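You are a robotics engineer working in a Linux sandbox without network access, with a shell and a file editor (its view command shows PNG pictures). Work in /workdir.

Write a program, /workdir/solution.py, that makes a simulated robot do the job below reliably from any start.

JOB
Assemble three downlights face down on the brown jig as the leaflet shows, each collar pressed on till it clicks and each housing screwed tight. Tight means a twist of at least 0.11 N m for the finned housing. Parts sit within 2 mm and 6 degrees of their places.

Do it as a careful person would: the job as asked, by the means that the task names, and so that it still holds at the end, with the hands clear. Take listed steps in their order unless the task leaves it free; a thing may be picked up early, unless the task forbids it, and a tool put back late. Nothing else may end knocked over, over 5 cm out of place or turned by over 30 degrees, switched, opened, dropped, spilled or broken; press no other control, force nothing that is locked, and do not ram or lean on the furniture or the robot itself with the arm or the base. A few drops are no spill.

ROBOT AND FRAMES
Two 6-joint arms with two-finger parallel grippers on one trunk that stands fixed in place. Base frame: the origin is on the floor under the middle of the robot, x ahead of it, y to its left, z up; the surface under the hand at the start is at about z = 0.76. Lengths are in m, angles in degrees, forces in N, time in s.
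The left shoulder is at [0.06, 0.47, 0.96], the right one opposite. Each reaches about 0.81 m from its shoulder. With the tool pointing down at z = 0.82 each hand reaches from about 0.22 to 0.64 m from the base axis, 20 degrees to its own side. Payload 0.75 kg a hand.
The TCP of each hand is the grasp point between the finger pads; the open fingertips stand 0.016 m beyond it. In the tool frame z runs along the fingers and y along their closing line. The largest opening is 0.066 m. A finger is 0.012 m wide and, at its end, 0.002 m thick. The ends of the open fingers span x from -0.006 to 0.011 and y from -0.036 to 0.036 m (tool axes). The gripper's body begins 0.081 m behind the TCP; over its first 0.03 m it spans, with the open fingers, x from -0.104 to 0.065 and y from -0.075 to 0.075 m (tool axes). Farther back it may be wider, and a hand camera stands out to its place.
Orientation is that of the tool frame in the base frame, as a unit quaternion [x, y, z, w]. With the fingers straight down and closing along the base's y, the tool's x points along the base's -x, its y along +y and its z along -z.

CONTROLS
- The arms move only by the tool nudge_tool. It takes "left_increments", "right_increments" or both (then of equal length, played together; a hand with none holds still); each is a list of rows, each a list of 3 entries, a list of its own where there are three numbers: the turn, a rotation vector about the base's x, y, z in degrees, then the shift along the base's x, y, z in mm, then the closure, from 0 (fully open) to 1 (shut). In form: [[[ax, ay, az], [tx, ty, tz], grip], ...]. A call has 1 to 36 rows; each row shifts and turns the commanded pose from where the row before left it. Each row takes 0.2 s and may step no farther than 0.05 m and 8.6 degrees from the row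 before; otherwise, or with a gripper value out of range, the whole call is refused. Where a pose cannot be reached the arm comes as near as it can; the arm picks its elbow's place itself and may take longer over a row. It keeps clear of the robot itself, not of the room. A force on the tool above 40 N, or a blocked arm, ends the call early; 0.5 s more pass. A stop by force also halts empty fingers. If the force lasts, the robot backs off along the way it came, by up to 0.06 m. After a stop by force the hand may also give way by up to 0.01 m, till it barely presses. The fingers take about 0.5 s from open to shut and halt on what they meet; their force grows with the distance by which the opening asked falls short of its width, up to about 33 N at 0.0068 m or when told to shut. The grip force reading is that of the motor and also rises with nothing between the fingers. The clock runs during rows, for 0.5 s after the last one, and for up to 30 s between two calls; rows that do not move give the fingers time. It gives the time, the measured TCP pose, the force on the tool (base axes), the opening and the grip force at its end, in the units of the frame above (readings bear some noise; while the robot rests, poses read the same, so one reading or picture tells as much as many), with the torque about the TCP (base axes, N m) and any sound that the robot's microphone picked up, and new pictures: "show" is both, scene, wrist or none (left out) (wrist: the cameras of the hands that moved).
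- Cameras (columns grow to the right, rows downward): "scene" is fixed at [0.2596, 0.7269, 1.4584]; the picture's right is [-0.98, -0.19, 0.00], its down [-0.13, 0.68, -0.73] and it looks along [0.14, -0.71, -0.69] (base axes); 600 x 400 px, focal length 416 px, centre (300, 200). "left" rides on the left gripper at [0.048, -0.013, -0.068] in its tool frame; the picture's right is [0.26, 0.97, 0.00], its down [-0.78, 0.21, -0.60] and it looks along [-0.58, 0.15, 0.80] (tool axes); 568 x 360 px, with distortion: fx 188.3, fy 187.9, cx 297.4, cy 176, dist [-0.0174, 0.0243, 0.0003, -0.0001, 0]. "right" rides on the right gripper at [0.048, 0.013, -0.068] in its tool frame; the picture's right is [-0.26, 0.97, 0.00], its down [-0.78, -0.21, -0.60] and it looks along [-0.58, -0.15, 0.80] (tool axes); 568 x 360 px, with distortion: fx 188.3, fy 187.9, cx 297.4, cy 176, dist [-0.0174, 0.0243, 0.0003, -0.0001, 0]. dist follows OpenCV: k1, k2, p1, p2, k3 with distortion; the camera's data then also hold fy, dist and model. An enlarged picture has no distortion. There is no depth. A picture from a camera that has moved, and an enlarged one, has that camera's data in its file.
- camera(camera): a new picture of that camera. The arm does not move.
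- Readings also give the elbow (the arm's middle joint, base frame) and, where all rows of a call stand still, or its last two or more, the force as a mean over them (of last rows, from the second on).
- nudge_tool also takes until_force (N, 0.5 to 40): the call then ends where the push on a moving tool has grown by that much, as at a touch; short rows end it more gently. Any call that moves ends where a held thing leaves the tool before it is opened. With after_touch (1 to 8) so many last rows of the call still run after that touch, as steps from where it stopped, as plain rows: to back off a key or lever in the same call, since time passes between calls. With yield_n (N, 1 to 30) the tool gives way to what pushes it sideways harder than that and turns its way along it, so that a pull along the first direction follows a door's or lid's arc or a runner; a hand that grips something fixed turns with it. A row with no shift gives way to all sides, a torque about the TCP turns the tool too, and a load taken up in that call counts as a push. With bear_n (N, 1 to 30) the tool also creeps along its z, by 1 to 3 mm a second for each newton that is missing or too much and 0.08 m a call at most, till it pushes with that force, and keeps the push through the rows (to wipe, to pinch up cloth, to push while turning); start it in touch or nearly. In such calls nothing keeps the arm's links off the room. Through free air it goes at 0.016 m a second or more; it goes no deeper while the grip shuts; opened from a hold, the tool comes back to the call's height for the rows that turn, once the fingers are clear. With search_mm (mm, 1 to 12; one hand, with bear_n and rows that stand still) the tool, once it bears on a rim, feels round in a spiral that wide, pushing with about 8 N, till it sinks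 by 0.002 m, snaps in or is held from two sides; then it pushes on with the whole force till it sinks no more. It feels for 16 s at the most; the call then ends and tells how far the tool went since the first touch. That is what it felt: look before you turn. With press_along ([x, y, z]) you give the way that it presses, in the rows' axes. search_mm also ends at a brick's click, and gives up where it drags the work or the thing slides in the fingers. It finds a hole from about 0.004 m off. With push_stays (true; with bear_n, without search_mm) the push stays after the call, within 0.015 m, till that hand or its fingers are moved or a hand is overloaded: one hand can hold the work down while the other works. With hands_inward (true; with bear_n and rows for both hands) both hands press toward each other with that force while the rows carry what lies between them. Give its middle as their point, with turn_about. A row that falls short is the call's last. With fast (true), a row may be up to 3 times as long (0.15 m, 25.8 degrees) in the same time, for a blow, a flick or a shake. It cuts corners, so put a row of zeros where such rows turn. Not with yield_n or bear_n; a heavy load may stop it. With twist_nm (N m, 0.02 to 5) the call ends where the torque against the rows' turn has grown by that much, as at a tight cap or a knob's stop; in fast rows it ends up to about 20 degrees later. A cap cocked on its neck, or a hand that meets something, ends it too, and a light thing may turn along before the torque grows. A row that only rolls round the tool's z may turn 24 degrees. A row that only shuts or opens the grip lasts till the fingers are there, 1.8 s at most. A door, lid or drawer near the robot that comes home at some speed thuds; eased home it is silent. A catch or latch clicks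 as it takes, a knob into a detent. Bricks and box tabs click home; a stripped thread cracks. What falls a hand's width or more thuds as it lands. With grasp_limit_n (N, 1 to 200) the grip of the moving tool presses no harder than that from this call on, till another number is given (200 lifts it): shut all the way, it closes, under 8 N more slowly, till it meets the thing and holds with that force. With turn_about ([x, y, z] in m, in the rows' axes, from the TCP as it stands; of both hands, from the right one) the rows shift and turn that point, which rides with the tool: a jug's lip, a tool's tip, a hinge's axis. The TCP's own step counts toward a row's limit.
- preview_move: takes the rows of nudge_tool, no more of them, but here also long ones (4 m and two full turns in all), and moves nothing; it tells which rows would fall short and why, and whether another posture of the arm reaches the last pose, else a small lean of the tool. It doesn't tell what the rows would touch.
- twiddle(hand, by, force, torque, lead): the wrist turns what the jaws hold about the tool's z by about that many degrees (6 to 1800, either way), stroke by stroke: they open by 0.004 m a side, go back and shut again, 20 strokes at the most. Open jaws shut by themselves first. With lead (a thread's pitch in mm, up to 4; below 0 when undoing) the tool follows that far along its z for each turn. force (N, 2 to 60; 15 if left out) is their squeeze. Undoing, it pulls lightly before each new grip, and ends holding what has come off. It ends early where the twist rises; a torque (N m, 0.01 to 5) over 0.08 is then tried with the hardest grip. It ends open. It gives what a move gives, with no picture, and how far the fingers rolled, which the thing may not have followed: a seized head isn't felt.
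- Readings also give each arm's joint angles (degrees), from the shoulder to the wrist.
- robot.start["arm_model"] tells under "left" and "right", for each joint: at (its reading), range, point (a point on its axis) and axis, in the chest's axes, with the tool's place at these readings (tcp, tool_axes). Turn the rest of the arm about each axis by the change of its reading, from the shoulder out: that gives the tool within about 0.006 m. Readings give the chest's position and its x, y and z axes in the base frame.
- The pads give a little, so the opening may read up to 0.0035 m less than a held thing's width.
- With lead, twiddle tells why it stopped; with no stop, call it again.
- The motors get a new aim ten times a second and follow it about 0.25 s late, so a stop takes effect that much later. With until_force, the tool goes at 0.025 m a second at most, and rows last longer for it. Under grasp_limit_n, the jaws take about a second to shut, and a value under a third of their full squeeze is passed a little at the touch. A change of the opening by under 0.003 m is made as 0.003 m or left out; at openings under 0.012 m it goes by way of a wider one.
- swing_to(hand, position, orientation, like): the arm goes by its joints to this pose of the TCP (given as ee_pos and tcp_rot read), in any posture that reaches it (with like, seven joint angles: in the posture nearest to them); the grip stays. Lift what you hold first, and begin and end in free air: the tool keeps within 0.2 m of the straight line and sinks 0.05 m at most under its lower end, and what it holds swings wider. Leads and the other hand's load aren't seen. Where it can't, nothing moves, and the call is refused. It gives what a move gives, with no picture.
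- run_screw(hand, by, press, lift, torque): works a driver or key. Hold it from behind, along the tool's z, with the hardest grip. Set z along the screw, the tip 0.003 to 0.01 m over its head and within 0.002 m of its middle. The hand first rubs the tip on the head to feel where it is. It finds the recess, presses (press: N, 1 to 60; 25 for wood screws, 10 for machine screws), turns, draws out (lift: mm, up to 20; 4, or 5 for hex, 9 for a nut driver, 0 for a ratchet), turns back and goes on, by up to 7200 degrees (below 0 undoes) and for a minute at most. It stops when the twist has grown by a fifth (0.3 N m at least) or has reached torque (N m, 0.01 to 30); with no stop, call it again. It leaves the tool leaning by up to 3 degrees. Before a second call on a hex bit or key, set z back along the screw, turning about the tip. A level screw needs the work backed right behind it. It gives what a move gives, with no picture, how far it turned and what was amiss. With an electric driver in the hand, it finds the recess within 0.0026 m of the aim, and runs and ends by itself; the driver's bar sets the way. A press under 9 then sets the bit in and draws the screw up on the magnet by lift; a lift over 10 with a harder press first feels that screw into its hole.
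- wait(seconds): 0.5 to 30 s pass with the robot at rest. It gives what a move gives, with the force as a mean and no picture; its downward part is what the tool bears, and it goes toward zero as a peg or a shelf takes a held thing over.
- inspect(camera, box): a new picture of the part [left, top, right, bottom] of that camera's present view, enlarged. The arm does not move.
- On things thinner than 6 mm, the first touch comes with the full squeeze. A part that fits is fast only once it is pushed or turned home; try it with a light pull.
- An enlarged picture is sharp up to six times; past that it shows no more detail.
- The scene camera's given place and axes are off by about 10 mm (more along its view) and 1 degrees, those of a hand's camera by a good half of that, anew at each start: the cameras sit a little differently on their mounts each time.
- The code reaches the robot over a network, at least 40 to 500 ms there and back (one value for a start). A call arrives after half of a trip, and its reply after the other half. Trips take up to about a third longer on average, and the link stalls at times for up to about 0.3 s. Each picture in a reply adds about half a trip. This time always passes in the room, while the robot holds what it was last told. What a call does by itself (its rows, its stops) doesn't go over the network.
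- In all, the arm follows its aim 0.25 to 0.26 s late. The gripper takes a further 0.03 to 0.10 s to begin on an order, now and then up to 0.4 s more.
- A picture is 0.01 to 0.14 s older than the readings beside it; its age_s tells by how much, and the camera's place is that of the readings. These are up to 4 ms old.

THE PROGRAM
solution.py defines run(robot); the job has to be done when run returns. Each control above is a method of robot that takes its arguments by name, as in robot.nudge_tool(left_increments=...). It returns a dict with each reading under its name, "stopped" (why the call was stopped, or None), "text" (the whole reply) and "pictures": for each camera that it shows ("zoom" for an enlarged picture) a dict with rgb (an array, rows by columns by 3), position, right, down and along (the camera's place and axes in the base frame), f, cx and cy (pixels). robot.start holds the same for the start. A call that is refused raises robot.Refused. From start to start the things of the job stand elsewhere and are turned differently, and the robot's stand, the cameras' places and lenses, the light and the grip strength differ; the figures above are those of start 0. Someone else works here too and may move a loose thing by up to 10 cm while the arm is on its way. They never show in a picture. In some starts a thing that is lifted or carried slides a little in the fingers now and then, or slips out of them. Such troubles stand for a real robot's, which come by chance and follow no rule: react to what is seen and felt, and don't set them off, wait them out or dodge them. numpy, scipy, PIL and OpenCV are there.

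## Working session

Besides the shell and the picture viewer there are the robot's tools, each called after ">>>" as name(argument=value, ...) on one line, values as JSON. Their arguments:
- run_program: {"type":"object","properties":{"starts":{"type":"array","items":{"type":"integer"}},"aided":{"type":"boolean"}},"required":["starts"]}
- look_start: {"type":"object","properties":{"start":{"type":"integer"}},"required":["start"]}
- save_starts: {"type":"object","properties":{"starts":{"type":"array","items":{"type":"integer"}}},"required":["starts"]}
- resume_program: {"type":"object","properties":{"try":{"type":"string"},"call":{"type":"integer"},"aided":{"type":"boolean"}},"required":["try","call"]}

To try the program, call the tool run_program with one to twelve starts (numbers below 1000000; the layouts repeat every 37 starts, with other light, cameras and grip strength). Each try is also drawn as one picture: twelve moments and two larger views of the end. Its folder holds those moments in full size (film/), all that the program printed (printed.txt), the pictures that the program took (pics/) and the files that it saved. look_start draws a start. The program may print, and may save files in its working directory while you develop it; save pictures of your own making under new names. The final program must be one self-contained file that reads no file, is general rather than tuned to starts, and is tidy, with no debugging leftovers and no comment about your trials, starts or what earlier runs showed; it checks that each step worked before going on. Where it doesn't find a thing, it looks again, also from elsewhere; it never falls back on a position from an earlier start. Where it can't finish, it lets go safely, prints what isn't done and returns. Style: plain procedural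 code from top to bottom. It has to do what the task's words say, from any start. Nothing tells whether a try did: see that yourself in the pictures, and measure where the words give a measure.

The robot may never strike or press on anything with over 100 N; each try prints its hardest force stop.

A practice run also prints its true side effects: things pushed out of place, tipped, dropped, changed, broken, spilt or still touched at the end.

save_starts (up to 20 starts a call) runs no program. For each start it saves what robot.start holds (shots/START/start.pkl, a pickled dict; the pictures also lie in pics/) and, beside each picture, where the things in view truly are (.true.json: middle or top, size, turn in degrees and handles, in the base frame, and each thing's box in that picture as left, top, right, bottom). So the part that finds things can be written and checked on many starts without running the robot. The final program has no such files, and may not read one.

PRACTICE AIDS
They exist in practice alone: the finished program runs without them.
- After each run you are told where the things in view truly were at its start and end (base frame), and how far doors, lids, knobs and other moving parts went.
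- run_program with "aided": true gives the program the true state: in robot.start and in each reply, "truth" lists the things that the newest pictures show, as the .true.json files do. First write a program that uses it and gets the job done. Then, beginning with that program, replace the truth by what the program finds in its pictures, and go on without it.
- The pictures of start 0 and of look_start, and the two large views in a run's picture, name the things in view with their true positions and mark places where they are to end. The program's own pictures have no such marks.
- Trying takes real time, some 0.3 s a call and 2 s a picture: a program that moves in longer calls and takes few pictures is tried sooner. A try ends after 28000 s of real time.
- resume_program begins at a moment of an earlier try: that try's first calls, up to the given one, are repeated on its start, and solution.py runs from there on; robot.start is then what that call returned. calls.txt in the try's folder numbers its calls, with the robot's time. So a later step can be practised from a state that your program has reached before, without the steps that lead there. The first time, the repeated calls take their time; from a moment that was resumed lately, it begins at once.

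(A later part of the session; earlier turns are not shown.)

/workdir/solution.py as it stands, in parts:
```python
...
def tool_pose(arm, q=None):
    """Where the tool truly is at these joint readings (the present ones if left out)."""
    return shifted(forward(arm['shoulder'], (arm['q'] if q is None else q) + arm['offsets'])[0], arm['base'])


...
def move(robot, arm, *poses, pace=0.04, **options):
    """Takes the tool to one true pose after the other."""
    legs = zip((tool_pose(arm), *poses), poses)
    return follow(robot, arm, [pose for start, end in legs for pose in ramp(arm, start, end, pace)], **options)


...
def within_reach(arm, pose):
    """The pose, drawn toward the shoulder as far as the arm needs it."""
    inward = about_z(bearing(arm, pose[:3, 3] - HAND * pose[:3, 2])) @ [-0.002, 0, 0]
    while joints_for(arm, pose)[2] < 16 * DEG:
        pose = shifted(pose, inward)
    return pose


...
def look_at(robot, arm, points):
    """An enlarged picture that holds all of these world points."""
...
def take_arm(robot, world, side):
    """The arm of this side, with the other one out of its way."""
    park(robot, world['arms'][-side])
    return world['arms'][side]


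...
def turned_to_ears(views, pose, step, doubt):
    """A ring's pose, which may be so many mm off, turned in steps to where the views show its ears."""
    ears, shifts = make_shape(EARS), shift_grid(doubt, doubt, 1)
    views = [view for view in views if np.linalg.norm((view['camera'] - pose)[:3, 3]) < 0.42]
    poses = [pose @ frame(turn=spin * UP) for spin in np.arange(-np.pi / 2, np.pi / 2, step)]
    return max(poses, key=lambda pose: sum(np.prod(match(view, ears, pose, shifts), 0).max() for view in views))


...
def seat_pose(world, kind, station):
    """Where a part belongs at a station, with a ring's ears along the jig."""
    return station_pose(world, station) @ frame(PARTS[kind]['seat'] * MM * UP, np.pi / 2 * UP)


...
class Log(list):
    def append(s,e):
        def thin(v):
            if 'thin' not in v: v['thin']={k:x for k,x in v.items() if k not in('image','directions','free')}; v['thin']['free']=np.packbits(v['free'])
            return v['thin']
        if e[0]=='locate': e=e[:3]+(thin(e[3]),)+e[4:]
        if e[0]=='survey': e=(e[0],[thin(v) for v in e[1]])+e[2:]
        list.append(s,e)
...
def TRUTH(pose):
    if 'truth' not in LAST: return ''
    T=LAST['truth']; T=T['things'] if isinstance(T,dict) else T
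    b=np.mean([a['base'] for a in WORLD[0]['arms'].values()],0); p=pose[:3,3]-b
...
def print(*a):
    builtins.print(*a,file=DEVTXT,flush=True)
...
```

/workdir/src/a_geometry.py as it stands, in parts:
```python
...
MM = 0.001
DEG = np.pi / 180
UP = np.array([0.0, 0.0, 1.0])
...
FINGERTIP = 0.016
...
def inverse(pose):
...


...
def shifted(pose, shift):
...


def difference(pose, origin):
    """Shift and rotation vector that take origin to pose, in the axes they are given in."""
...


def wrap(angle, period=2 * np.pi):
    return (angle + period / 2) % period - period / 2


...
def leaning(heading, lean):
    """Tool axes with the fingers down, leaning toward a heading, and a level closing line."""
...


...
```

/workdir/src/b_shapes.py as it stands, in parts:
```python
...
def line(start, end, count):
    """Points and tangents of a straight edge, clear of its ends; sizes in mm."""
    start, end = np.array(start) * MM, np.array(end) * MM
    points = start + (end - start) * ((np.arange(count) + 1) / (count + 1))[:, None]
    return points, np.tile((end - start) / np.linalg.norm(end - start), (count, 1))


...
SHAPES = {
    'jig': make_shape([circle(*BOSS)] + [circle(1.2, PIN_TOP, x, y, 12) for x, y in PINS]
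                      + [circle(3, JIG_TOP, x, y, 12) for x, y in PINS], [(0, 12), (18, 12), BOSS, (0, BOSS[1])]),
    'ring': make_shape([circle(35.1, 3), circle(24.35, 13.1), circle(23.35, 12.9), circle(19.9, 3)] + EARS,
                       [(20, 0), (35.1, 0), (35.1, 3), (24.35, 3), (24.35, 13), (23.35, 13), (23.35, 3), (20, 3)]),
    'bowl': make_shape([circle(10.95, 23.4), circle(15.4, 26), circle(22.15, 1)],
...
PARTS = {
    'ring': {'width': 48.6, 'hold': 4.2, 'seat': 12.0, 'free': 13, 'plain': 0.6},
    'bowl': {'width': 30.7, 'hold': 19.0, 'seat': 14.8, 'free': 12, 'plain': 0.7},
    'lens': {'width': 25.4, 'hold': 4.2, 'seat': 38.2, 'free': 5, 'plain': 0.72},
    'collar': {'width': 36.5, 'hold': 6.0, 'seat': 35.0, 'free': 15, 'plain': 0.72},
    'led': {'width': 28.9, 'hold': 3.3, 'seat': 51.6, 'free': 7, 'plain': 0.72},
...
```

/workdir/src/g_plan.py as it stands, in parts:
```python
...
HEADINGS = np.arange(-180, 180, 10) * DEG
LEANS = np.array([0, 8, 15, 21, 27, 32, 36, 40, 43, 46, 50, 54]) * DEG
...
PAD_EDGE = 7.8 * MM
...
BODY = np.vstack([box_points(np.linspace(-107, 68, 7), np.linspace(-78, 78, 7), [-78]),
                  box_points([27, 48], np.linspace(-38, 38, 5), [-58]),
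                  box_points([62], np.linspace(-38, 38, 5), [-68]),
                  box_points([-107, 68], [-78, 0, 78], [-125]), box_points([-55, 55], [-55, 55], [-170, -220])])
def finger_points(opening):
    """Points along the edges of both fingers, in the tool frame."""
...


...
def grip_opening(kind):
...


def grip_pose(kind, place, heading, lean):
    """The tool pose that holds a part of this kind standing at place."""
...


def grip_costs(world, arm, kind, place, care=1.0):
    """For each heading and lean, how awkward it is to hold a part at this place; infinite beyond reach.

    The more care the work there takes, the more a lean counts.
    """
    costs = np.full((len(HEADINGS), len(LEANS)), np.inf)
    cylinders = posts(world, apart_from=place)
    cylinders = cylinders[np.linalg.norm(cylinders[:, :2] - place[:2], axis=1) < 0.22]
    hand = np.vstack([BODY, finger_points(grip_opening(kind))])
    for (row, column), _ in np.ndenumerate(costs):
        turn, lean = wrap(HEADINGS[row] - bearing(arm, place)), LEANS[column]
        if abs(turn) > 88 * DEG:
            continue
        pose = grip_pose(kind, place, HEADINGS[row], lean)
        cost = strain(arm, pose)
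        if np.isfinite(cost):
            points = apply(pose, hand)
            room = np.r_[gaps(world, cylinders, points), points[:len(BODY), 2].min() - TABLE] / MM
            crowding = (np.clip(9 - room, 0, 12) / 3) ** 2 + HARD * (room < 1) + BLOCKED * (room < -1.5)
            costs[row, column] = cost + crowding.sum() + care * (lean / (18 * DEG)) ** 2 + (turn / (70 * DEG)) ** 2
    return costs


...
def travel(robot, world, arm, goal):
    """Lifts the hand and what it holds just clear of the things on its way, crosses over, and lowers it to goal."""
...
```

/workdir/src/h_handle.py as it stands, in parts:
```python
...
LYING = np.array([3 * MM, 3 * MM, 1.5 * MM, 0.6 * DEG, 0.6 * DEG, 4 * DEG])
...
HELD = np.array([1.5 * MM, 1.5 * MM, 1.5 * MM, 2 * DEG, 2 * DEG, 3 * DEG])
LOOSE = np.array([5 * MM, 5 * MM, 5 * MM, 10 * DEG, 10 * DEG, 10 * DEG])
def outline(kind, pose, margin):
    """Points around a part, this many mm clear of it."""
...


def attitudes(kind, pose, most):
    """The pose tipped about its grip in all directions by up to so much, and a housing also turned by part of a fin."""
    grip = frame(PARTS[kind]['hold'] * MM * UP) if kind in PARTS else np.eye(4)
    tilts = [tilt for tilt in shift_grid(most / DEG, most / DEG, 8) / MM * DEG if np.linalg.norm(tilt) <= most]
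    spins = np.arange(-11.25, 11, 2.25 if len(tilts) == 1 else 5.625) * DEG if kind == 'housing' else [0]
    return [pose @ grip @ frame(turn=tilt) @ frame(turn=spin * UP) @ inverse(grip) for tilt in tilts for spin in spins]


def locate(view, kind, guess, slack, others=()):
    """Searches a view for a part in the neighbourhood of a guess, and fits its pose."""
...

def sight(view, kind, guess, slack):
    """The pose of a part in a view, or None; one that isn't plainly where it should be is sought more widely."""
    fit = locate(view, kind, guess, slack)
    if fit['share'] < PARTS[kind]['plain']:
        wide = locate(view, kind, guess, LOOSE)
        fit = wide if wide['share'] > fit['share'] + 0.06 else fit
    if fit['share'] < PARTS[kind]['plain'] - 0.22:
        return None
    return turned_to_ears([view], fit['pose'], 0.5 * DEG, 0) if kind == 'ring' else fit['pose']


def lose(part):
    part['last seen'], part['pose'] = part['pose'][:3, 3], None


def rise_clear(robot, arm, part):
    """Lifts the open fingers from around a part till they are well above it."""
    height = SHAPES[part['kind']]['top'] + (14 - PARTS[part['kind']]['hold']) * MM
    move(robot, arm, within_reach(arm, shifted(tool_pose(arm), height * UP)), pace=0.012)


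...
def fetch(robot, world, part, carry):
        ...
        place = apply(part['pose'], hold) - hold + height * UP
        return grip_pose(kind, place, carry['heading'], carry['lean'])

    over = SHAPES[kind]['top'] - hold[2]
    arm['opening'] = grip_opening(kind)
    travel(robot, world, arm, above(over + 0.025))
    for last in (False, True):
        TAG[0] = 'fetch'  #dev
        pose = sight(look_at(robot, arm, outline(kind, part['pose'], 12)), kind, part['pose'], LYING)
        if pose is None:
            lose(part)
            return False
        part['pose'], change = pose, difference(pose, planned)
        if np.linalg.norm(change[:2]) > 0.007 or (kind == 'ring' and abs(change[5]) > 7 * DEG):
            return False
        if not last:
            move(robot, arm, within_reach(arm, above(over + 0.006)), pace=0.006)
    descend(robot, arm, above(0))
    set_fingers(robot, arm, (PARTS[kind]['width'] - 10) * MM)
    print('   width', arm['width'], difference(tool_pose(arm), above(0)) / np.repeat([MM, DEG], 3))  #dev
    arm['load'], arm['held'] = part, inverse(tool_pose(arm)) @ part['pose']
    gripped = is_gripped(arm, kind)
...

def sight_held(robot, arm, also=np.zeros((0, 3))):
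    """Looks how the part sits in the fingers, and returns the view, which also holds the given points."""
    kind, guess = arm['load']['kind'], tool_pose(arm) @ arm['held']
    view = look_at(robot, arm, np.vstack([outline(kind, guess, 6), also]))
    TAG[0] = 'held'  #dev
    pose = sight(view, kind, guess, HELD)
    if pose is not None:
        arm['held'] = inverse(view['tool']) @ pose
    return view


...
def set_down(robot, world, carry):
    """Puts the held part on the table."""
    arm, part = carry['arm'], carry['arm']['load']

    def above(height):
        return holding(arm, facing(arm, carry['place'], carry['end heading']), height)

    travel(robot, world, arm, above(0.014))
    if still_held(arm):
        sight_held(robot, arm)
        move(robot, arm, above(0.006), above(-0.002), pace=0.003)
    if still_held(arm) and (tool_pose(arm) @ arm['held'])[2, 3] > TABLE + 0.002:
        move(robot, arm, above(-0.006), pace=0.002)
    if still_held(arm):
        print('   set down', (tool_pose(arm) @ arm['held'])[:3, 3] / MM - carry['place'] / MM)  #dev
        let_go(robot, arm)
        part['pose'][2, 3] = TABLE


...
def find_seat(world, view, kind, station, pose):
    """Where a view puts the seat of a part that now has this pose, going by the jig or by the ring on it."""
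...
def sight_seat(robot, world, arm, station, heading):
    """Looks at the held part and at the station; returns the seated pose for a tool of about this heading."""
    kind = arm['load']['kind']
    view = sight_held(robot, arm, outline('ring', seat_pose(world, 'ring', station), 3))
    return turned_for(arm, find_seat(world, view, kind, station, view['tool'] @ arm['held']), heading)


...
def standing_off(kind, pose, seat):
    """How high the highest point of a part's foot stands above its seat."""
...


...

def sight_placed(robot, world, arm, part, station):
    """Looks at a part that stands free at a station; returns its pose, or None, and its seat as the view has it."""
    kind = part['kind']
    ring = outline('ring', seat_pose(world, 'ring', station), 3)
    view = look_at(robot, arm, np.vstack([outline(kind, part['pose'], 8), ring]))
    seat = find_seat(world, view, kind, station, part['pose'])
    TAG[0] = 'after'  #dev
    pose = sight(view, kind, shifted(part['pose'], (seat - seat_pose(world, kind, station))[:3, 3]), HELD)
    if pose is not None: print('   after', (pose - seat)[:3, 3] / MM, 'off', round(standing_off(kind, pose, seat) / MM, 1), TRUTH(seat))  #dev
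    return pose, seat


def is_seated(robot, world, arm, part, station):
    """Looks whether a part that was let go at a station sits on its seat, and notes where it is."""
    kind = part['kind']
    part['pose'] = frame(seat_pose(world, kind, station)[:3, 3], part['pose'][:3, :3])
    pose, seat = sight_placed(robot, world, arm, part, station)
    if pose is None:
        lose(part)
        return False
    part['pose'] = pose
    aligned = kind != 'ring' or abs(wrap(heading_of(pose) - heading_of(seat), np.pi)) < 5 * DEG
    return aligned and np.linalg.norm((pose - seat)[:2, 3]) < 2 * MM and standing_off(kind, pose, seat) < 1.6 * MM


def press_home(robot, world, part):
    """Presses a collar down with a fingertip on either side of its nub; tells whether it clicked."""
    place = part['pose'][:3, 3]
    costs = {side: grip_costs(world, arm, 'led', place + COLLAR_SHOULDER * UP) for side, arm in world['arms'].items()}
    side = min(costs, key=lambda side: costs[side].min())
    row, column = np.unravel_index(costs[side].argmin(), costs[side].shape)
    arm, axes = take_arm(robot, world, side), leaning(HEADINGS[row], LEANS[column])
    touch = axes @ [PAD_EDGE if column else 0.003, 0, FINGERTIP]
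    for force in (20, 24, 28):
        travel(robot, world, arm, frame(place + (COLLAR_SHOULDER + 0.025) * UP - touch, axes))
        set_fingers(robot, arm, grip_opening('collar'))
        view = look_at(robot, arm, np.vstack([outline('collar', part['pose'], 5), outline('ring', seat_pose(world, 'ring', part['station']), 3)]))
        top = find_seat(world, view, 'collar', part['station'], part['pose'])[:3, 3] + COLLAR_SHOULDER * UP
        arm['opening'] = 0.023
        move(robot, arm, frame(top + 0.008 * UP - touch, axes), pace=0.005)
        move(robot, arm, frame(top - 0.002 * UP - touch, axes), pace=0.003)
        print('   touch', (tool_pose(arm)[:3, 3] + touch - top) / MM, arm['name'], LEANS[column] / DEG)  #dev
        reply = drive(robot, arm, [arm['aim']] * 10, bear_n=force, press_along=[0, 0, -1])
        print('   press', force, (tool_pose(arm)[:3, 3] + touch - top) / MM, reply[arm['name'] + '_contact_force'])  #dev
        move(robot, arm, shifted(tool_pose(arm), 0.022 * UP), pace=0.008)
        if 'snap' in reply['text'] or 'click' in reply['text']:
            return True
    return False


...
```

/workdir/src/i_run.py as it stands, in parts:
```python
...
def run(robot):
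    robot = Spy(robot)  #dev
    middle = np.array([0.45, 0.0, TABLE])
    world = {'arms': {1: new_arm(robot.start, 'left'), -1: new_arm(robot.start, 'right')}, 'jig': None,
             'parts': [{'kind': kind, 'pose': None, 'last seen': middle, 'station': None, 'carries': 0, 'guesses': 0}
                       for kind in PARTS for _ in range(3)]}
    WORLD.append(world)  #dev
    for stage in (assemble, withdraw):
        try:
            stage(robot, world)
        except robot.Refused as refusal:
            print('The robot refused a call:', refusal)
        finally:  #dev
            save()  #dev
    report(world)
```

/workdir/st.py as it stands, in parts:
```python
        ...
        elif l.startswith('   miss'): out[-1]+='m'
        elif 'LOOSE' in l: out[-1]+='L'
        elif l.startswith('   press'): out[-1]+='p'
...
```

View /workdir/v/a.png

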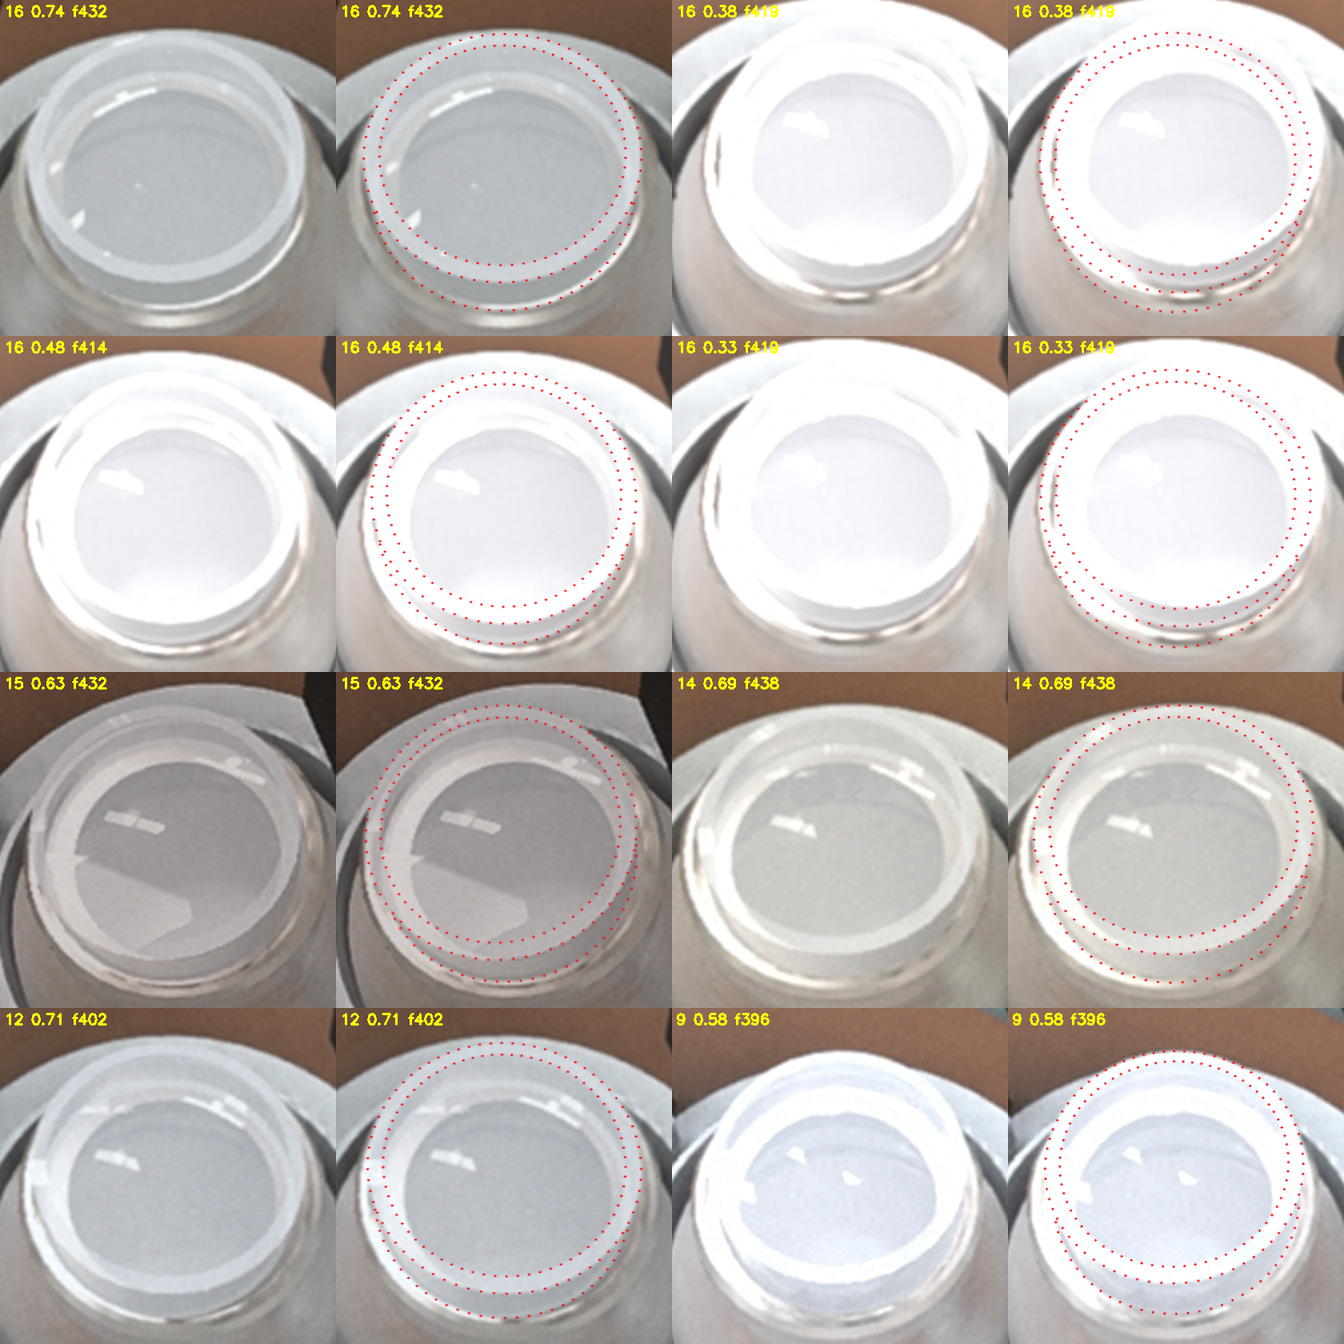

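```bash
cd /workdir; python3 - <<'E'
p='src/a_geometry.py'; s=open(p).read()
s=s.replace('''def wrap(angle''','''def unit(vector):
    return vector / np.linalg.norm(vector)


def wrap(angle''')
open(p,'w').write(s)
p='src/b_shapes.py'; s=open(p).read()
s=s.replace("np.tile((end - start) / np.linalg.norm(end - start), (count, 1))","np.tile(unit(end - start), (count, 1))")
open(p,'w').write(s)

p='src/g_plan.py'; s=open(p).read()
s=s.replace('''    The more care the work there takes, the more a lean counts.
    """''','''    The more care the work there takes, the more a lean counts. So does a side from which it was hard to see.
    """''')
s=s.replace('''    hand = np.vstack([BODY, finger_points(grip_opening(kind))])
    for (row''','''    hand = np.vstack([BODY, finger_points(grip_opening(kind))])
    poor = [unit(eye - spot) for seen, spot, eye in world['poor views']
            if seen == kind and np.linalg.norm((spot - place)[:2]) < 0.02]
    for (row''')
s=s.replace('''            costs[row, column] = cost + crowding.sum() + care * (lean / (18 * DEG)) ** 2 + (turn / (70 * DEG)) ** 2
    return costs
''','''            side = unit((pose @ arm['mount'])[:3, 3] - place)
            cost += crowding.sum() + sum(7 * np.exp(-(np.linalg.norm(side - other) / 0.3) ** 2) for other in poor)
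            costs[row, column] = cost + care * (lean / (18 * DEG)) ** 2 + (turn / (70 * DEG)) ** 2
    return costs


def best_grip(costs):
    """The cheapest heading and lean."""
    row, column = np.unravel_index(costs.argmin(), costs.shape)
    return HEADINGS[row], LEANS[column]
''')
open(p,'w').write(s)

p='src/h_handle.py'; s=open(p).read()
a=s.index('def sight(view'); b=s.index('def lose(')
s=s[:a]+'''def sight(world, view, kind, guess, slack):
    """Fits a part's pose in a view, and tells whether it is found and whether it is clear to see.

    A part that isn't plainly where it should be is sought more widely. A poor view is noted, to be avoided.
    """
    fit, plain = locate(view, kind, guess, slack), PARTS[kind]['plain']
    if fit['share'] < plain:
        wide = locate(view, kind, guess, LOOSE)
        fit = wide if wide['share'] > max(fit['share'] + 0.06, plain - 0.1) else fit
    fit['found'], fit['clear'] = fit['share'] > plain - 0.22, fit['share'] > plain - 0.1
    if fit['found'] and kind == 'ring':
        fit['pose'] = turned_to_ears([view], fit['pose'], 0.5 * DEG, 0)
    if not fit['clear']:
        print('   POOR view', kind, round(fit['share'], 2))  #dev
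        world['poor views'].append((kind, guess[:3, 3], view['camera'][:3, 3]))
    return fit


'''+s[b:]
s=s.replace('''def rise_clear(robot, arm, part):
    """Lifts the open fingers from around a part till they are well above it."""
    height = SHAPES[part['kind']]['top'] + (14 - PARTS[part['kind']]['hold']) * MM
    move(robot, arm, within_reach(arm, shifted(tool_pose(arm), height * UP)), pace=0.012)
''','''def clearance(kind):
    """The shift that takes the open fingers from around a part to well above it."""
    return (SHAPES[kind]['top'] + (14 - PARTS[kind]['hold']) * MM) * UP


def rise_clear(robot, arm, kind):
    move(robot, arm, within_reach(arm, shifted(tool_pose(arm), clearance(kind))), pace=0.012)
''')
s=s.replace("    rise_clear(robot, arm, part)\n\n\ndef is_gripped","    rise_clear(robot, arm, part['kind'])\n\n\ndef is_gripped")
s=s.replace("    rise_clear(robot, arm, part)\n","    rise_clear(robot, arm, 'housing')\n")
s=s.replace('''        pose = sight(look_at(robot, arm, outline(kind, part['pose'], 12)), kind, part['pose'], LYING)
        if pose is None:
            lose(part)
            return False
        part['pose'], change = pose, difference(pose, planned)
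''','''        fit = sight(world, look_at(robot, arm, outline(kind, part['pose'], 12)), kind, part['pose'], LYING)
        if not fit['found']:
            lose(part)
            return False
        part['pose'], change = fit['pose'], difference(fit['pose'], planned)
''')
s=s.replace("def sight_held(robot, arm, also","def sight_held(robot, world, arm, also")
s=s.replace('''    pose = sight(view, kind, guess, HELD)
    if pose is not None:
        arm['held'] = inverse(view['tool']) @ pose
''','''    fit = sight(world, view, kind, guess, HELD)
    if fit['found']:
        arm['held'] = inverse(view['tool']) @ fit['pose']
''')
s=s.replace("sight_held(robot, arm)","sight_held(robot, world, arm)").replace("sight_held(robot, arm, outline","sight_held(robot, world, arm, outline")
a=s.index('def sight_placed'); b=s.index('def is_seated')
s=s[:a]+'''def sight_placed(robot, world, arm, part, station):
    """Looks at a part that stands free at a station, if need be from other sides, till it is clear to see.

    Returns its pose, or None, and its seat as the best view has it.
    """
    kind, fits = part['kind'], []
    over = part['pose'][:3, 3] + clearance(kind)
    for again in (False, True, True, True):
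        if again:
            travel(robot, world, arm, grip_pose(kind, over, *best_grip(grip_costs(world, arm, kind, over, care=0.4))))
        view = look_at(robot, arm, np.vstack([outline(kind, part['pose'], 8), station_outline(world, station)]))
        seat = find_seat(world, view, kind, station, part['pose'])
        TAG[0] = 'after'  #dev
        guess = shifted(part['pose'], (seat - seat_pose(world, kind, station))[:3, 3])
        fits.append({**sight(world, view, kind, guess, HELD), 'seat': seat})
        if fits[-1]['clear']:
            break
    fit = max(fits, key=lambda fit: fit['share'])
    if fit['found']: print('   after', (fit['pose'] - fit['seat'])[:3, 3] / MM, 'off', round(standing_off(kind, fit['pose'], fit['seat']) / MM, 1), TRUTH(seat))  #dev
    return fit['pose'] if fit['found'] else None, fit['seat']


'''+s[b:]
s=s.replace("outline('ring', seat_pose(world, 'ring', station), 3))","station_outline(world, station))")
s=s.replace("outline('ring', seat_pose(world, 'ring', part['station']), 3)])","station_outline(world, part['station'])])")
s=s.replace('''def attitudes(''','''def station_outline(world, station):
    return outline('ring', seat_pose(world, 'ring', station), 3)


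def attitudes(''')
s=s.replace('''    row, column = np.unravel_index(costs[side].argmin(), costs[side].shape)
    arm, axes = take_arm(robot, world, side), leaning(HEADINGS[row], LEANS[column])
    touch = axes @ [PAD_EDGE if column else 0.003, 0, FINGERTIP]
''','''    heading, lean = best_grip(costs[side])
    arm, axes = take_arm(robot, world, side), leaning(heading, lean)
    touch = axes @ [PAD_EDGE if lean else 0.003, 0, FINGERTIP]
''')
s=s.replace("arm['name'], LEANS[column] / DEG)  #dev","arm['name'], lean / DEG)  #dev")
open(p,'w').write(s)
p='src/i_run.py'; s=open(p).read()
s=s.replace("""'jig': None,
             'parts'""","""'jig': None, 'poor views': [],
             'parts'""")
open(p,'w').write(s)
s=open('st.py').read()
s=s.replace("        elif 'LOOSE' in l","        elif 'POOR' in l: out[-1]+='P'\n        elif 'LOOSE' in l")
open('st.py','w').write(s)
E
grep -n "station_outline\|rise_clear\|sight(" src/*.py | cut -c1-170; ./build.sh; python3 -m pyflakes solution.py 2>&1 | head; awk '/^(ring|bowl|lens)/{n++} (n==4||n==8||n==10)' runs/037_start15/dev.txt | cut -c1-170 | grep -v "base "
```

```text
src/h_handle.py:15:def station_outline(world, station):
src/h_handle.py:47:def sight(world, view, kind, guess, slack):
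src/h_handle.py:74:def rise_clear(robot, arm, kind):
src/h_handle.py:84:    rise_clear(robot, arm, part['kind'])
src/h_handle.py:105:        fit = sight(world, look_at(robot, arm, outline(kind, part['pose'], 12)), kind, part['pose'], LYING)
src/h_handle.py:141:    fit = sight(world, view, kind, guess, HELD)
src/h_handle.py:199:    view = sight_held(robot, world, arm, station_outline(world, station))
src/h_handle.py:254:        view = look_at(robot, arm, np.vstack([outline(kind, part['pose'], 8), station_outline(world, station)]))
src/h_handle.py:258:        fits.append({**sight(world, view, kind, guess, HELD), 'seat': seat})
src/h_handle.py:290:        view = look_at(robot, arm, np.vstack([outline('collar', part['pose'], 5), station_outline(world, part['station'])]))
src/h_handle.py:347:    rise_clear(robot, arm, 'housing')
1594 solution.py
python3.13: No module named pyflakes
ring [0.57 0.25 0.76] left 7.0 [-50. -50.  21.] None t=231.6 call=142 cpu=52
     fetch  ring 0.83 [-0.71  0.4   1.27 -0.06  0.    0.56]
     fetch  ring 0.83 [ 0.31  0.11 -0.13  0.12  0.07  0.09]
   width 0.0485 [-0.05 -0.11  0.68 -0.05 -0.11 -0.16]
     held  ring 0.71 [ 0.15  0.22  0.64 -0.2  -0.11 -0.14]
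     held  ring 0.8 [ 0.47 -0.28 -0.05  0.02  0.07 -0.45]
   aim [-0.06 -0.42 17.72]
     held  ring 0.81 [ 0.11  0.05 -0.46  2.1   2.07  0.11]
   down [ 0.27 -0.34  2.24] off 3.8 rin(471,-26,11-30,t3,y-90)
     held  ring 0.77 [ 0.04  0.2  -0.12 -0.35 -0.16 -0.27]
   aim [ 1.12 -0.73 18.68]
     held  ring 0.78 [ 0.16 -0.3   0.2  -0.08 -0.43 -0.22]
   down [ 0.49 -0.53 -0.05] off 0.4 rin(470,-26,12-25,t0,y-90)
     after  ring 0.85 [ 0.21 -0.45  0.14  0.23  0.13 -0.18]
   after [ 0.21 -0.45  0.14] off 0.3 rin(470,-26,12-25,t0,y-90)
bowl [0.43 0.35 0.76] left 4.9 [-70. -50.  21.] None t=346.7 call=213 cpu=61
     fetch  bowl 0.91 [-0.9  -0.    0.83  0.08 -0.06  0.  ]
     fetch  bowl 0.93 [-0.26  0.25  0.01  0.05  0.02  0.  ]
   width 0.031 [-0.7  -0.23 -0.97 -0.08 -0.09 -0.03]
     held  bowl 0.9 [-0.48  0.55  0.11 -0.11  0.01 -0.  ]
     held  bowl 0.87 [ 0.04  0.05 -0.14  0.14  0.09  0.  ]
   aim [ 0.7  -1.06 19.55]
     held  bowl 0.95 [ 0.03  0.1  -0.19  0.1   0.06  0.  ]
   down [ 1.17 -0.86  8.7 ] off 8.9 rin(470,-26,12-25,t0,y-90) bow(472,-26,23-50,t1)
     held  bowl 0.9 [-0.2   0.01  0.14  0.06  0.08  0.  ]
   aim [ 2.64 -1.62 16.52]
     held  bowl 0.83 [ 0.11 -0.14 -0.19  0.23  0.34 -0.  ]
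   down [-0.58  0.28  0.29] off 0.4 rin(470,-26,12-25,t0,y-90) bow(470,-26,15-41,t0)
     after  bowl 0.86 [-0.3   0.2   0.05  0.34  0.02 -0.  ]
   after [-0.3   0.2   0.05] off 0.2 rin(470,-26,12-25,t0,y-90) bow(470,-25,15-41,t0)
lens [0.53 0.17 0.76] left 0.0 [-30. -40.   0.] None t=415.8 call=254 cpu=70
     fetch  lens 0.92 [ 0.68  0.17  0.28 -0.   -0.15 -0.  ]
     fetch  lens 0.92 [-0.27  0.28  0.08 -0.02 -0.06 -0.  ]
   width 0.0253 [-0.16  0.12  0.08 -0.02 -0.03 -0.14]
     held  lens 0.85 [-0.19  0.14  0.16  0.08 -0.07 -0.  ]
     held  lens 0.86 [-0.2  -0.03 -0.14 -0.06  0.15  0.  ]
   aim [-0.9   0.66  9.09]
     held  lens 0.87 [ 0.18 -0.27  0.09 -2.56 -3.63  0.03]
   down [ 1.05 -1.57  2.06] off 3.3 rin(471,90,12-25,t0,y-90) bow(471,90,15-41,t0) len(472,89,38-52,t6)
     held  lens 0.88 [ 0.26 -0.12 -0.17 -1.04 -0.77 -0.07]
   aim [ 0.79 -1.65  6.57]
     held  lens 0.82 [ 0.21 -0.38 -1.02  2.12  3.65 -0.02]
   down [-1.51  1.98  0.95] off 2.0 rin(471,90,12-25,t0,y-90) bow(470,90,15-41,t0) len(469,92,38-52,t6)
     held  lens 0.78 [-0.29 -0.01  0.65  1.25  0.94 -0.11]
   aim [-2.94  3.32  7.94]
     held  lens 0.89 [-0.31 -0.13  0.19  0.1   0.1   0.  ]
   down [ 1.16 -0.52  0.08] off 0.2 rin(470,90,12-25,t0,y-90) bow(471,90,15-41,t0) len(471,89,38-49,t0)
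     after  lens 0.83 [ 0.74 -0.52  0.1   0.06 -0.08  0.  ]
   after [ 0.74 -0.52  0.1 ] off 0.1 rin(470,90,12-25,t0,y-90) bow(470,90,15-41,t0) len(471,90,38-49,t0)
```

>>> run_program(starts=[16,19,38,50,53,44], aided=true)

```text
start 16: the program ran to its end; ended at 1401 s after 668 calls; force stops 0; side effects: none; picture: runs/038_start16/film.png
truly, at the start (base frame, m): trim ring middle [0.287, 0.285, 0.766], turned -2.0 degrees; small bowl middle [0.277, 0.446, 0.773], turned -34.0 degrees; spot lens middle [0.342, -0.076, 0.765], turned 160.0 degrees; led module middle [0.356, 0.001, 0.765], turned -42.0 degrees; trim ring middle [0.408, 0.257, 0.766], turned -103.0 degrees; small bowl middle [0.417, 0.363, 0.773], turned -85.0 degrees; led module middle [0.311, -0.447, 0.765], turned 128.0 degrees; trim ring middle [0.545, 0.23, 0.766], turned 89.0 degrees; small bowl middle [0.429, 0.435, 0.773], turned 77.0 degrees; spot lens middle [0.266, 0.152, 0.765], turned -67.0 degrees; led module middle [0.402, -0.354, 0.765], turned 43.0 degrees; small collar middle [0.303, -0.32, 0.771], turned 126.0 degrees; finned housing middle [0.291, -0.208, 0.791], turned -145.0 degrees; small collar middle [0.367, -0.289, 0.771], turned -174.0 degrees; finned housing middle [0.586, -0.266, 0.791], turned -126.0 degrees; small collar middle [0.506, -0.259, 0.771], turned -4.0 degrees
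truly, at the end (base frame, m): trim ring middle [0.47, -0.14, 0.778], turned -90.0 degrees; small bowl middle [0.469, -0.025, 0.788], turned -7.0 degrees; spot lens middle [0.47, -0.14, 0.804], turned 146.0 degrees; led module middle [0.47, 0.09, 0.817], turned -21.0 degrees; trim ring middle [0.47, 0.089, 0.778], turned -90.0 degrees; small bowl middle [0.47, 0.09, 0.788], turned -103.0 degrees; trim ring middle [0.469, -0.025, 0.778], turned 90.0 degrees; small bowl middle [0.47, -0.14, 0.788], turned -17.0 degrees; led module middle [0.47, -0.139, 0.817], turned 59.0 degrees; small collar middle [0.47, 0.09, 0.805], turned -172.0 degrees; finned housing middle [0.47, 0.089, 0.806], turned 65.0 degrees; small collar middle [0.47, -0.14, 0.805], turned -169.0 degrees; finned housing middle [0.469, -0.025, 0.806], turned 84.0 degrees; small collar middle [0.469, -0.025, 0.805], turned 25.0 degrees; finned housing middle [0.47, -0.14, 0.806], turned -149.0 degrees; wide downlight housing middle [0.659, 0.572, 0.777], turned -90.0 degrees
All three downlights are assembled.

start 19: the program ran to its end; ended at 1302 s after 667 calls; force stops 0; side effects: none; picture: runs/038_start19/film.png
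truly, at the start (base frame, m): trim ring middle [0.278, 0.247, 0.766], turned -99.0 degrees; small bowl middle [0.475, 0.512, 0.773], turned 135.0 degrees; spot lens middle [0.34, -0.066, 0.765], turned 50.0 degrees; led module middle [0.27, -0.211, 0.765], turned 96.0 degrees; trim ring middle [0.397, 0.347, 0.766], turned -91.0 degrees; small bowl middle [0.484, 0.402, 0.773], turned -50.0 degrees; spot lens middle [0.341, 0.161, 0.765], turned -123.0 degrees; led module middle [0.56, 0.059, 0.765], turned -111.0 degrees; trim ring middle [0.525, 0.258, 0.766], turned -132.0 degrees; small bowl middle [0.292, 0.387, 0.773], turned -31.0 degrees; spot lens middle [0.332, -0.002, 0.765], turned 47.0 degrees; led module middle [0.572, -0.115, 0.765], turned -178.0 degrees; small collar middle [0.265, -0.054, 0.771], turned -102.0 degrees; finned housing middle [0.484, -0.362, 0.791], turned -12.0 degrees; small collar middle [0.352, -0.298, 0.771], turned -161.0 degrees; finned housing middle [0.56, -0.246, 0.791], turned -86.0 degrees
truly, at the end (base frame, m): trim ring middle [0.47, 0.141, 0.778], turned -90.0 degrees; small bowl middle [0.47, 0.025, 0.788], turned 79.0 degrees; spot lens middle [0.47, -0.09, 0.804], turned 39.0 degrees; trim ring middle [0.47, 0.025, 0.778], turned -90.0 degrees; small bowl middle [0.47, 0.14, 0.788], turned -79.0 degrees; spot lens middle [0.47, 0.024, 0.804], turned -124.0 degrees; trim ring middle [0.47, -0.09, 0.778], turned 91.0 degrees; small bowl middle [0.47, -0.09, 0.788], turned -109.0 degrees; spot lens middle [0.47, 0.14, 0.804], turned 67.0 degrees; led module middle [0.47, 0.14, 0.817], turned -146.0 degrees; finned housing middle [0.47, 0.141, 0.806], turned -119.0 degrees; finned housing middle [0.47, 0.025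, 0.806], turned 124.0 degrees; small collar middle [0.47, 0.025, 0.805], turned -53.0 degrees; finned housing middle [0.47, -0.09, 0.806], turned 50.0 degrees; wide downlight housing middle [0.659, 0.622, 0.777], turned -90.0 degrees
All three downlights are assembled.

start 38: the program ran to its end; ended at 1247 s after 689 calls; force stops 0; side effects: none; picture: runs/038_start38/film.png
truly, at the start (base frame, m): trim ring middle [0.396, 0.292, 0.766], turned 11.0 degrees; small bowl middle [0.243, 0.426, 0.773], turned 171.0 degrees; spot lens middle [0.333, 0.379, 0.765], turned 161.0 degrees; led module middle [0.384, -0.048, 0.765], turned 56.0 degrees; trim ring middle [0.463, 0.541, 0.766], turned 159.0 degrees; small bowl middle [0.417, 0.404, 0.773], turned 134.0 degrees; spot lens middle [0.373, -0.105, 0.765], turned -42.0 degrees; led module middle [0.253, 0.008, 0.765], turned 134.0 degrees; trim ring middle [0.555, 0.239, 0.766], turned 80.0 degrees; small bowl middle [0.575, 0.381, 0.773], turned -144.0 degrees; led module middle [0.449, -0.236, 0.765], turned 102.0 degrees; small collar middle [0.502, -0.333, 0.771], turned -3.0 degrees; finned housing middle [0.268, -0.299, 0.791], turned -177.0 degrees; small collar middle [0.35, -0.171, 0.771], turned 174.0 degrees; finned housing middle [0.417, -0.359, 0.791], turned -86.0 degrees; small collar middle [0.362, -0.252, 0.771], turned -175.0 degrees
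truly, at the end (base frame, m): trim ring middle [0.47, -0.091, 0.778], turned -89.0 degrees; small bowl middle [0.47, -0.091, 0.788], turned 116.0 degrees; led module middle [0.471, 0.024, 0.817], turned 25.0 degrees; trim ring middle [0.47, 0.14, 0.778], turned 91.0 degrees; small bowl middle [0.47, 0.025, 0.788], turned 94.0 degrees; spot lens middle [0.47, -0.09, 0.804], turned -53.0 degrees; trim ring middle [0.47, 0.024, 0.778], turned 90.0 degrees; small bowl middle [0.47, 0.139, 0.788], turned -174.0 degrees; led module middle [0.47, -0.09, 0.817], turned 112.0 degrees; small collar middle [0.47, -0.091, 0.805], turned 29.0 degrees; finned housing middle [0.47, 0.024, 0.806], turned 53.0 degrees; small collar middle [0.47, 0.025, 0.805], turned -156.0 degrees; finned housing middle [0.47, 0.14, 0.806], turned 175.0 degrees; finned housing middle [0.47, -0.091, 0.806], turned 173.0 degrees; wide downlight housing middle [0.659, 0.622, 0.777], turned -90.0 degrees
All three downlights are assembled.

start 50: the program ran to its end; ended at 1452 s after 700 calls; force stops 0; side effects: none; picture: runs/038_start50/film.png
truly, at the start (base frame, m): trim ring middle [0.351, 0.164, 0.766], turned -65.0 degrees; small bowl middle [0.313, 0.05, 0.773], turned 167.0 degrees; spot lens middle [0.455, 0.149, 0.765], turned 122.0 degrees; led module middle [0.623, -0.198, 0.765], turned -159.0 degrees; trim ring middle [0.445, 0.308, 0.766], turned 14.0 degrees; small bowl middle [0.421, 0.412, 0.773], turned -32.0 degrees; spot lens middle [0.319, -0.154, 0.765], turned -112.0 degrees; led module middle [0.38, -0.144, 0.765], turned -15.0 degrees; trim ring middle [0.569, 0.311, 0.766], turned -178.0 degrees; small bowl middle [0.661, 0.346,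 0.773], turned 8.0 degrees; led module middle [0.49, -0.326, 0.765], turned -13.0 degrees; small collar middle [0.288, -0.493, 0.771], turned -177.0 degrees; finned housing middle [0.319, -0.36, 0.791], turned 142.0 degrees; small collar middle [0.391, -0.266, 0.771], turned 27.0 degrees; finned housing middle [0.743, -0.366, 0.791], turned 101.0 degrees; small collar middle [0.57, -0.301, 0.771], turned -149.0 degrees
truly, at the end (base frame, m): trim ring middle [0.52, -0.189, 0.778], turned -91.0 degrees; small bowl middle [0.52, -0.19, 0.788], turned 134.0 degrees; trim ring middle [0.52, -0.075, 0.778], turned -90.0 degrees; small bowl middle [0.52, -0.075, 0.788], turned -99.0 degrees; spot lens middle [0.519, -0.19, 0.804], turned -132.0 degrees; led module middle [0.52, -0.075, 0.817], turned 5.0 degrees; trim ring middle [0.52, 0.039, 0.778], turned 90.0 degrees; small bowl middle [0.52, 0.039, 0.788], turned -14.0 degrees; led module middle [0.52, -0.189, 0.817], turned -6.0 degrees; finned housing middle [0.52, 0.039, 0.806], turned 22.0 degrees; small collar middle [0.52, -0.19, 0.805], turned 24.0 degrees; finned housing middle [0.52, -0.189, 0.806], turned -100.0 degrees; finned housing middle [0.52, -0.075, 0.806], turned -108.0 degrees; wide downlight housing middle [0.709, 0.522, 0.777], turned -90.0 degrees
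All three downlights are assembled.

start 53: the program ran to its end; ended at 1407 s after 655 calls; force stops 0; side effects: none; picture: runs/038_start53/film.png
truly, at the start (base frame, m): trim ring middle [0.287, 0.285, 0.766], turned -2.0 degrees; small bowl middle [0.277, 0.446, 0.773], turned -34.0 degrees; spot lens middle [0.342, -0.076, 0.765], turned 160.0 degrees; led module middle [0.356, 0.001, 0.765], turned -42.0 degrees; trim ring middle [0.408, 0.257, 0.766], turned -103.0 degrees; small bowl middle [0.417, 0.363, 0.773], turned -85.0 degrees; led module middle [0.311, -0.447, 0.765], turned 128.0 degrees; trim ring middle [0.545, 0.23, 0.766], turned 89.0 degrees; small bowl middle [0.429, 0.435, 0.773], turned 77.0 degrees; spot lens middle [0.266, 0.152, 0.765], turned -67.0 degrees; led module middle [0.402, -0.354, 0.765], turned 43.0 degrees; small collar middle [0.303, -0.32, 0.771], turned 126.0 degrees; finned housing middle [0.291, -0.208, 0.791], turned -145.0 degrees; small collar middle [0.367, -0.289, 0.771], turned -174.0 degrees; finned housing middle [0.586, -0.266, 0.791], turned -126.0 degrees; small collar middle [0.506, -0.259, 0.771], turned -4.0 degrees
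truly, at the end (base frame, m): trim ring middle [0.47, -0.141, 0.778], turned -91.0 degrees; small bowl middle [0.47, -0.025, 0.788], turned -4.0 degrees; spot lens middle [0.47, -0.14, 0.804], turned 144.0 degrees; led module middle [0.47, 0.09, 0.817], turned -23.0 degrees; trim ring middle [0.47, 0.09, 0.778], turned -90.0 degrees; small bowl middle [0.47, 0.09, 0.788], turned -104.0 degrees; trim ring middle [0.469, -0.025, 0.778], turned 90.0 degrees; small bowl middle [0.47, -0.14, 0.788], turned -30.0 degrees; spot lens middle [0.47, 0.091, 0.804], turned -48.0 degrees; finned housing middle [0.47, 0.09, 0.806], turned 65.0 degrees; finned housing middle [0.469, -0.025, 0.806], turned 84.0 degrees; small collar middle [0.47, -0.025, 0.805], turned 27.0 degrees; finned housing middle [0.47, -0.141, 0.806], turned -150.0 degrees; wide downlight housing middle [0.659, 0.572, 0.777], turned -90.0 degrees
All three downlights are assembled.

start 44: the program ran to its end; ended at 1425 s after 740 calls; force stops 0; side effects: none; picture: runs/038_start44/film.png
truly, at the start (base frame, m): trim ring middle [0.342, -0.021, 0.766], turned 5.0 degrees; small bowl middle [0.394, 0.167, 0.773], turned -147.0 degrees; led module middle [0.665, -0.147, 0.765], turned 160.0 degrees; trim ring middle [0.437, 0.272, 0.766], turned 123.0 degrees; small bowl middle [0.522, 0.375, 0.773], turned 40.0 degrees; spot lens middle [0.436, -0.167, 0.765], turned -161.0 degrees; led module middle [0.409, 0.066, 0.765], turned 129.0 degrees; trim ring middle [0.569, 0.208, 0.766], turned -68.0 degrees; small bowl middle [0.422, 0.436, 0.773], turned -61.0 degrees; spot lens middle [0.375, -0.196, 0.765], turned -61.0 degrees; led module middle [0.436, -0.047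, 0.765], turned -85.0 degrees; small collar middle [0.397, -0.256, 0.771], turned 127.0 degrees; finned housing middle [0.333, -0.483, 0.791], turned -130.0 degrees; small collar middle [0.508, -0.456, 0.771], turned -97.0 degrees; finned housing middle [0.522, -0.364, 0.791], turned 11.0 degrees; small collar middle [0.618, -0.286, 0.771], turned 98.0 degrees
truly, at the end (base frame, m): trim ring middle [0.52, -0.19, 0.778], turned 90.0 degrees; small bowl middle [0.52, -0.19, 0.788], turned 162.0 degrees; trim ring middle [0.52, -0.075, 0.778], turned 90.0 degrees; led module middle [0.52, -0.075, 0.817], turned 109.0 degrees; trim ring middle [0.52, 0.04, 0.778], turned -89.0 degrees; small bowl middle [0.52, -0.075, 0.788], turned -140.0 degrees; spot lens middle [0.521, -0.19, 0.804], turned -71.0 degrees; led module middle [0.52, -0.19, 0.817], turned -68.0 degrees; small collar middle [0.52, -0.19, 0.805], turned 126.0 degrees; finned housing middle [0.52, 0.04, 0.806], turned 130.0 degrees; small collar middle [0.52, 0.04, 0.805], turned -33.0 degrees; finned housing middle [0.52, -0.075, 0.806], turned -139.0 degrees; finned housing middle [0.52, -0.19, 0.806], turned -119.0 degrees; wide downlight housing middle [0.709, 0.522, 0.777], turned -90.0 degrees
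All three downlights are assembled.
```

```bash
cd /workdir; python3 st.py 38
```

```text
038_start16 found 18  rin:l0d rin:l0> rin:r0d rin:l21d bow:l0dL bow:l0> bow:r0md bow:l21d len:l0md len:r0LdLPLPLP len:l21d col:r0dp col:r8dp col:r0> col:l0dp led:r0d led:l0d led:r15d hou:r15mdT906 hou:r0> hou:l0dT903 hou:r27dT905 cpu=110
038_start19 found 18  rin:l0d rin:l8d rin:l0> rin:r8dd bow:l0d bow:l8d bow:l0> bow:r0d len:l0d len:r0d len:l8d col:r0dp col:l0dp col:r21dp led:r0d led:l21d led:r15> led:l0d hou:r21dT911 hou:r0> hou:l0dT905 hou:r27mmmdT905 cpu=101
038_start38 found 18  rin:l0d rin:l8d rin:l0> rin:r8d bow:l0d bow:l8dL bow:l0> bow:r8d len:l0dL len:r8dd len:l21d col:r8dp col:r8> col:l0dp col:r0> col:l15dp led:l0Ld led:r8d led:l15md hou:r0> hou:l15dT905 hou:r0> hou:l0dT905 hou:r15dT909 cpu=112
038_start44 found 18  rin:r0d rin:l15d rin:l0> rin:r8d len:l40>m bow:l15d bow:l0> bow:r0d bow:l0> bow:r8d len:r0d len:r8d len:r0> len:l15d col:r0dp col:r8dp col:r0> col:l15mddddp led:r0d led:r21d led:r32md hou:r15dT915 hou:r0> hou:l21mdT906 hou:r40>mmm hou:r0dT905 cpu=113
038_start50 found 18  rin:l15d rin:l8> rin:r0d rin:l8> rin:r15d bow:r8d bow:l15d bow:l0> bow:r15d len:r0d len:l15d len:r21d col:r0dp col:r15dp col:r0> col:l15dp led:r0d led:r15d led:r15> led:l15d hou:r15dT907 hou:r0> hou:l15dT903 hou:r36>m hou:r0dT903 cpu=110
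038_start53 found 18  rin:l0d rin:l0> rin:r0d rin:l21d bow:l0d bow:l0> bow:r0d bow:l21d len:l0d len:r0dL len:l21md col:r0dp col:r8dp col:r0> col:l0dp led:r0d led:l0d led:r15d hou:r15dT906 hou:r0> hou:l0dT905 hou:r27dT903 cpu=103
```

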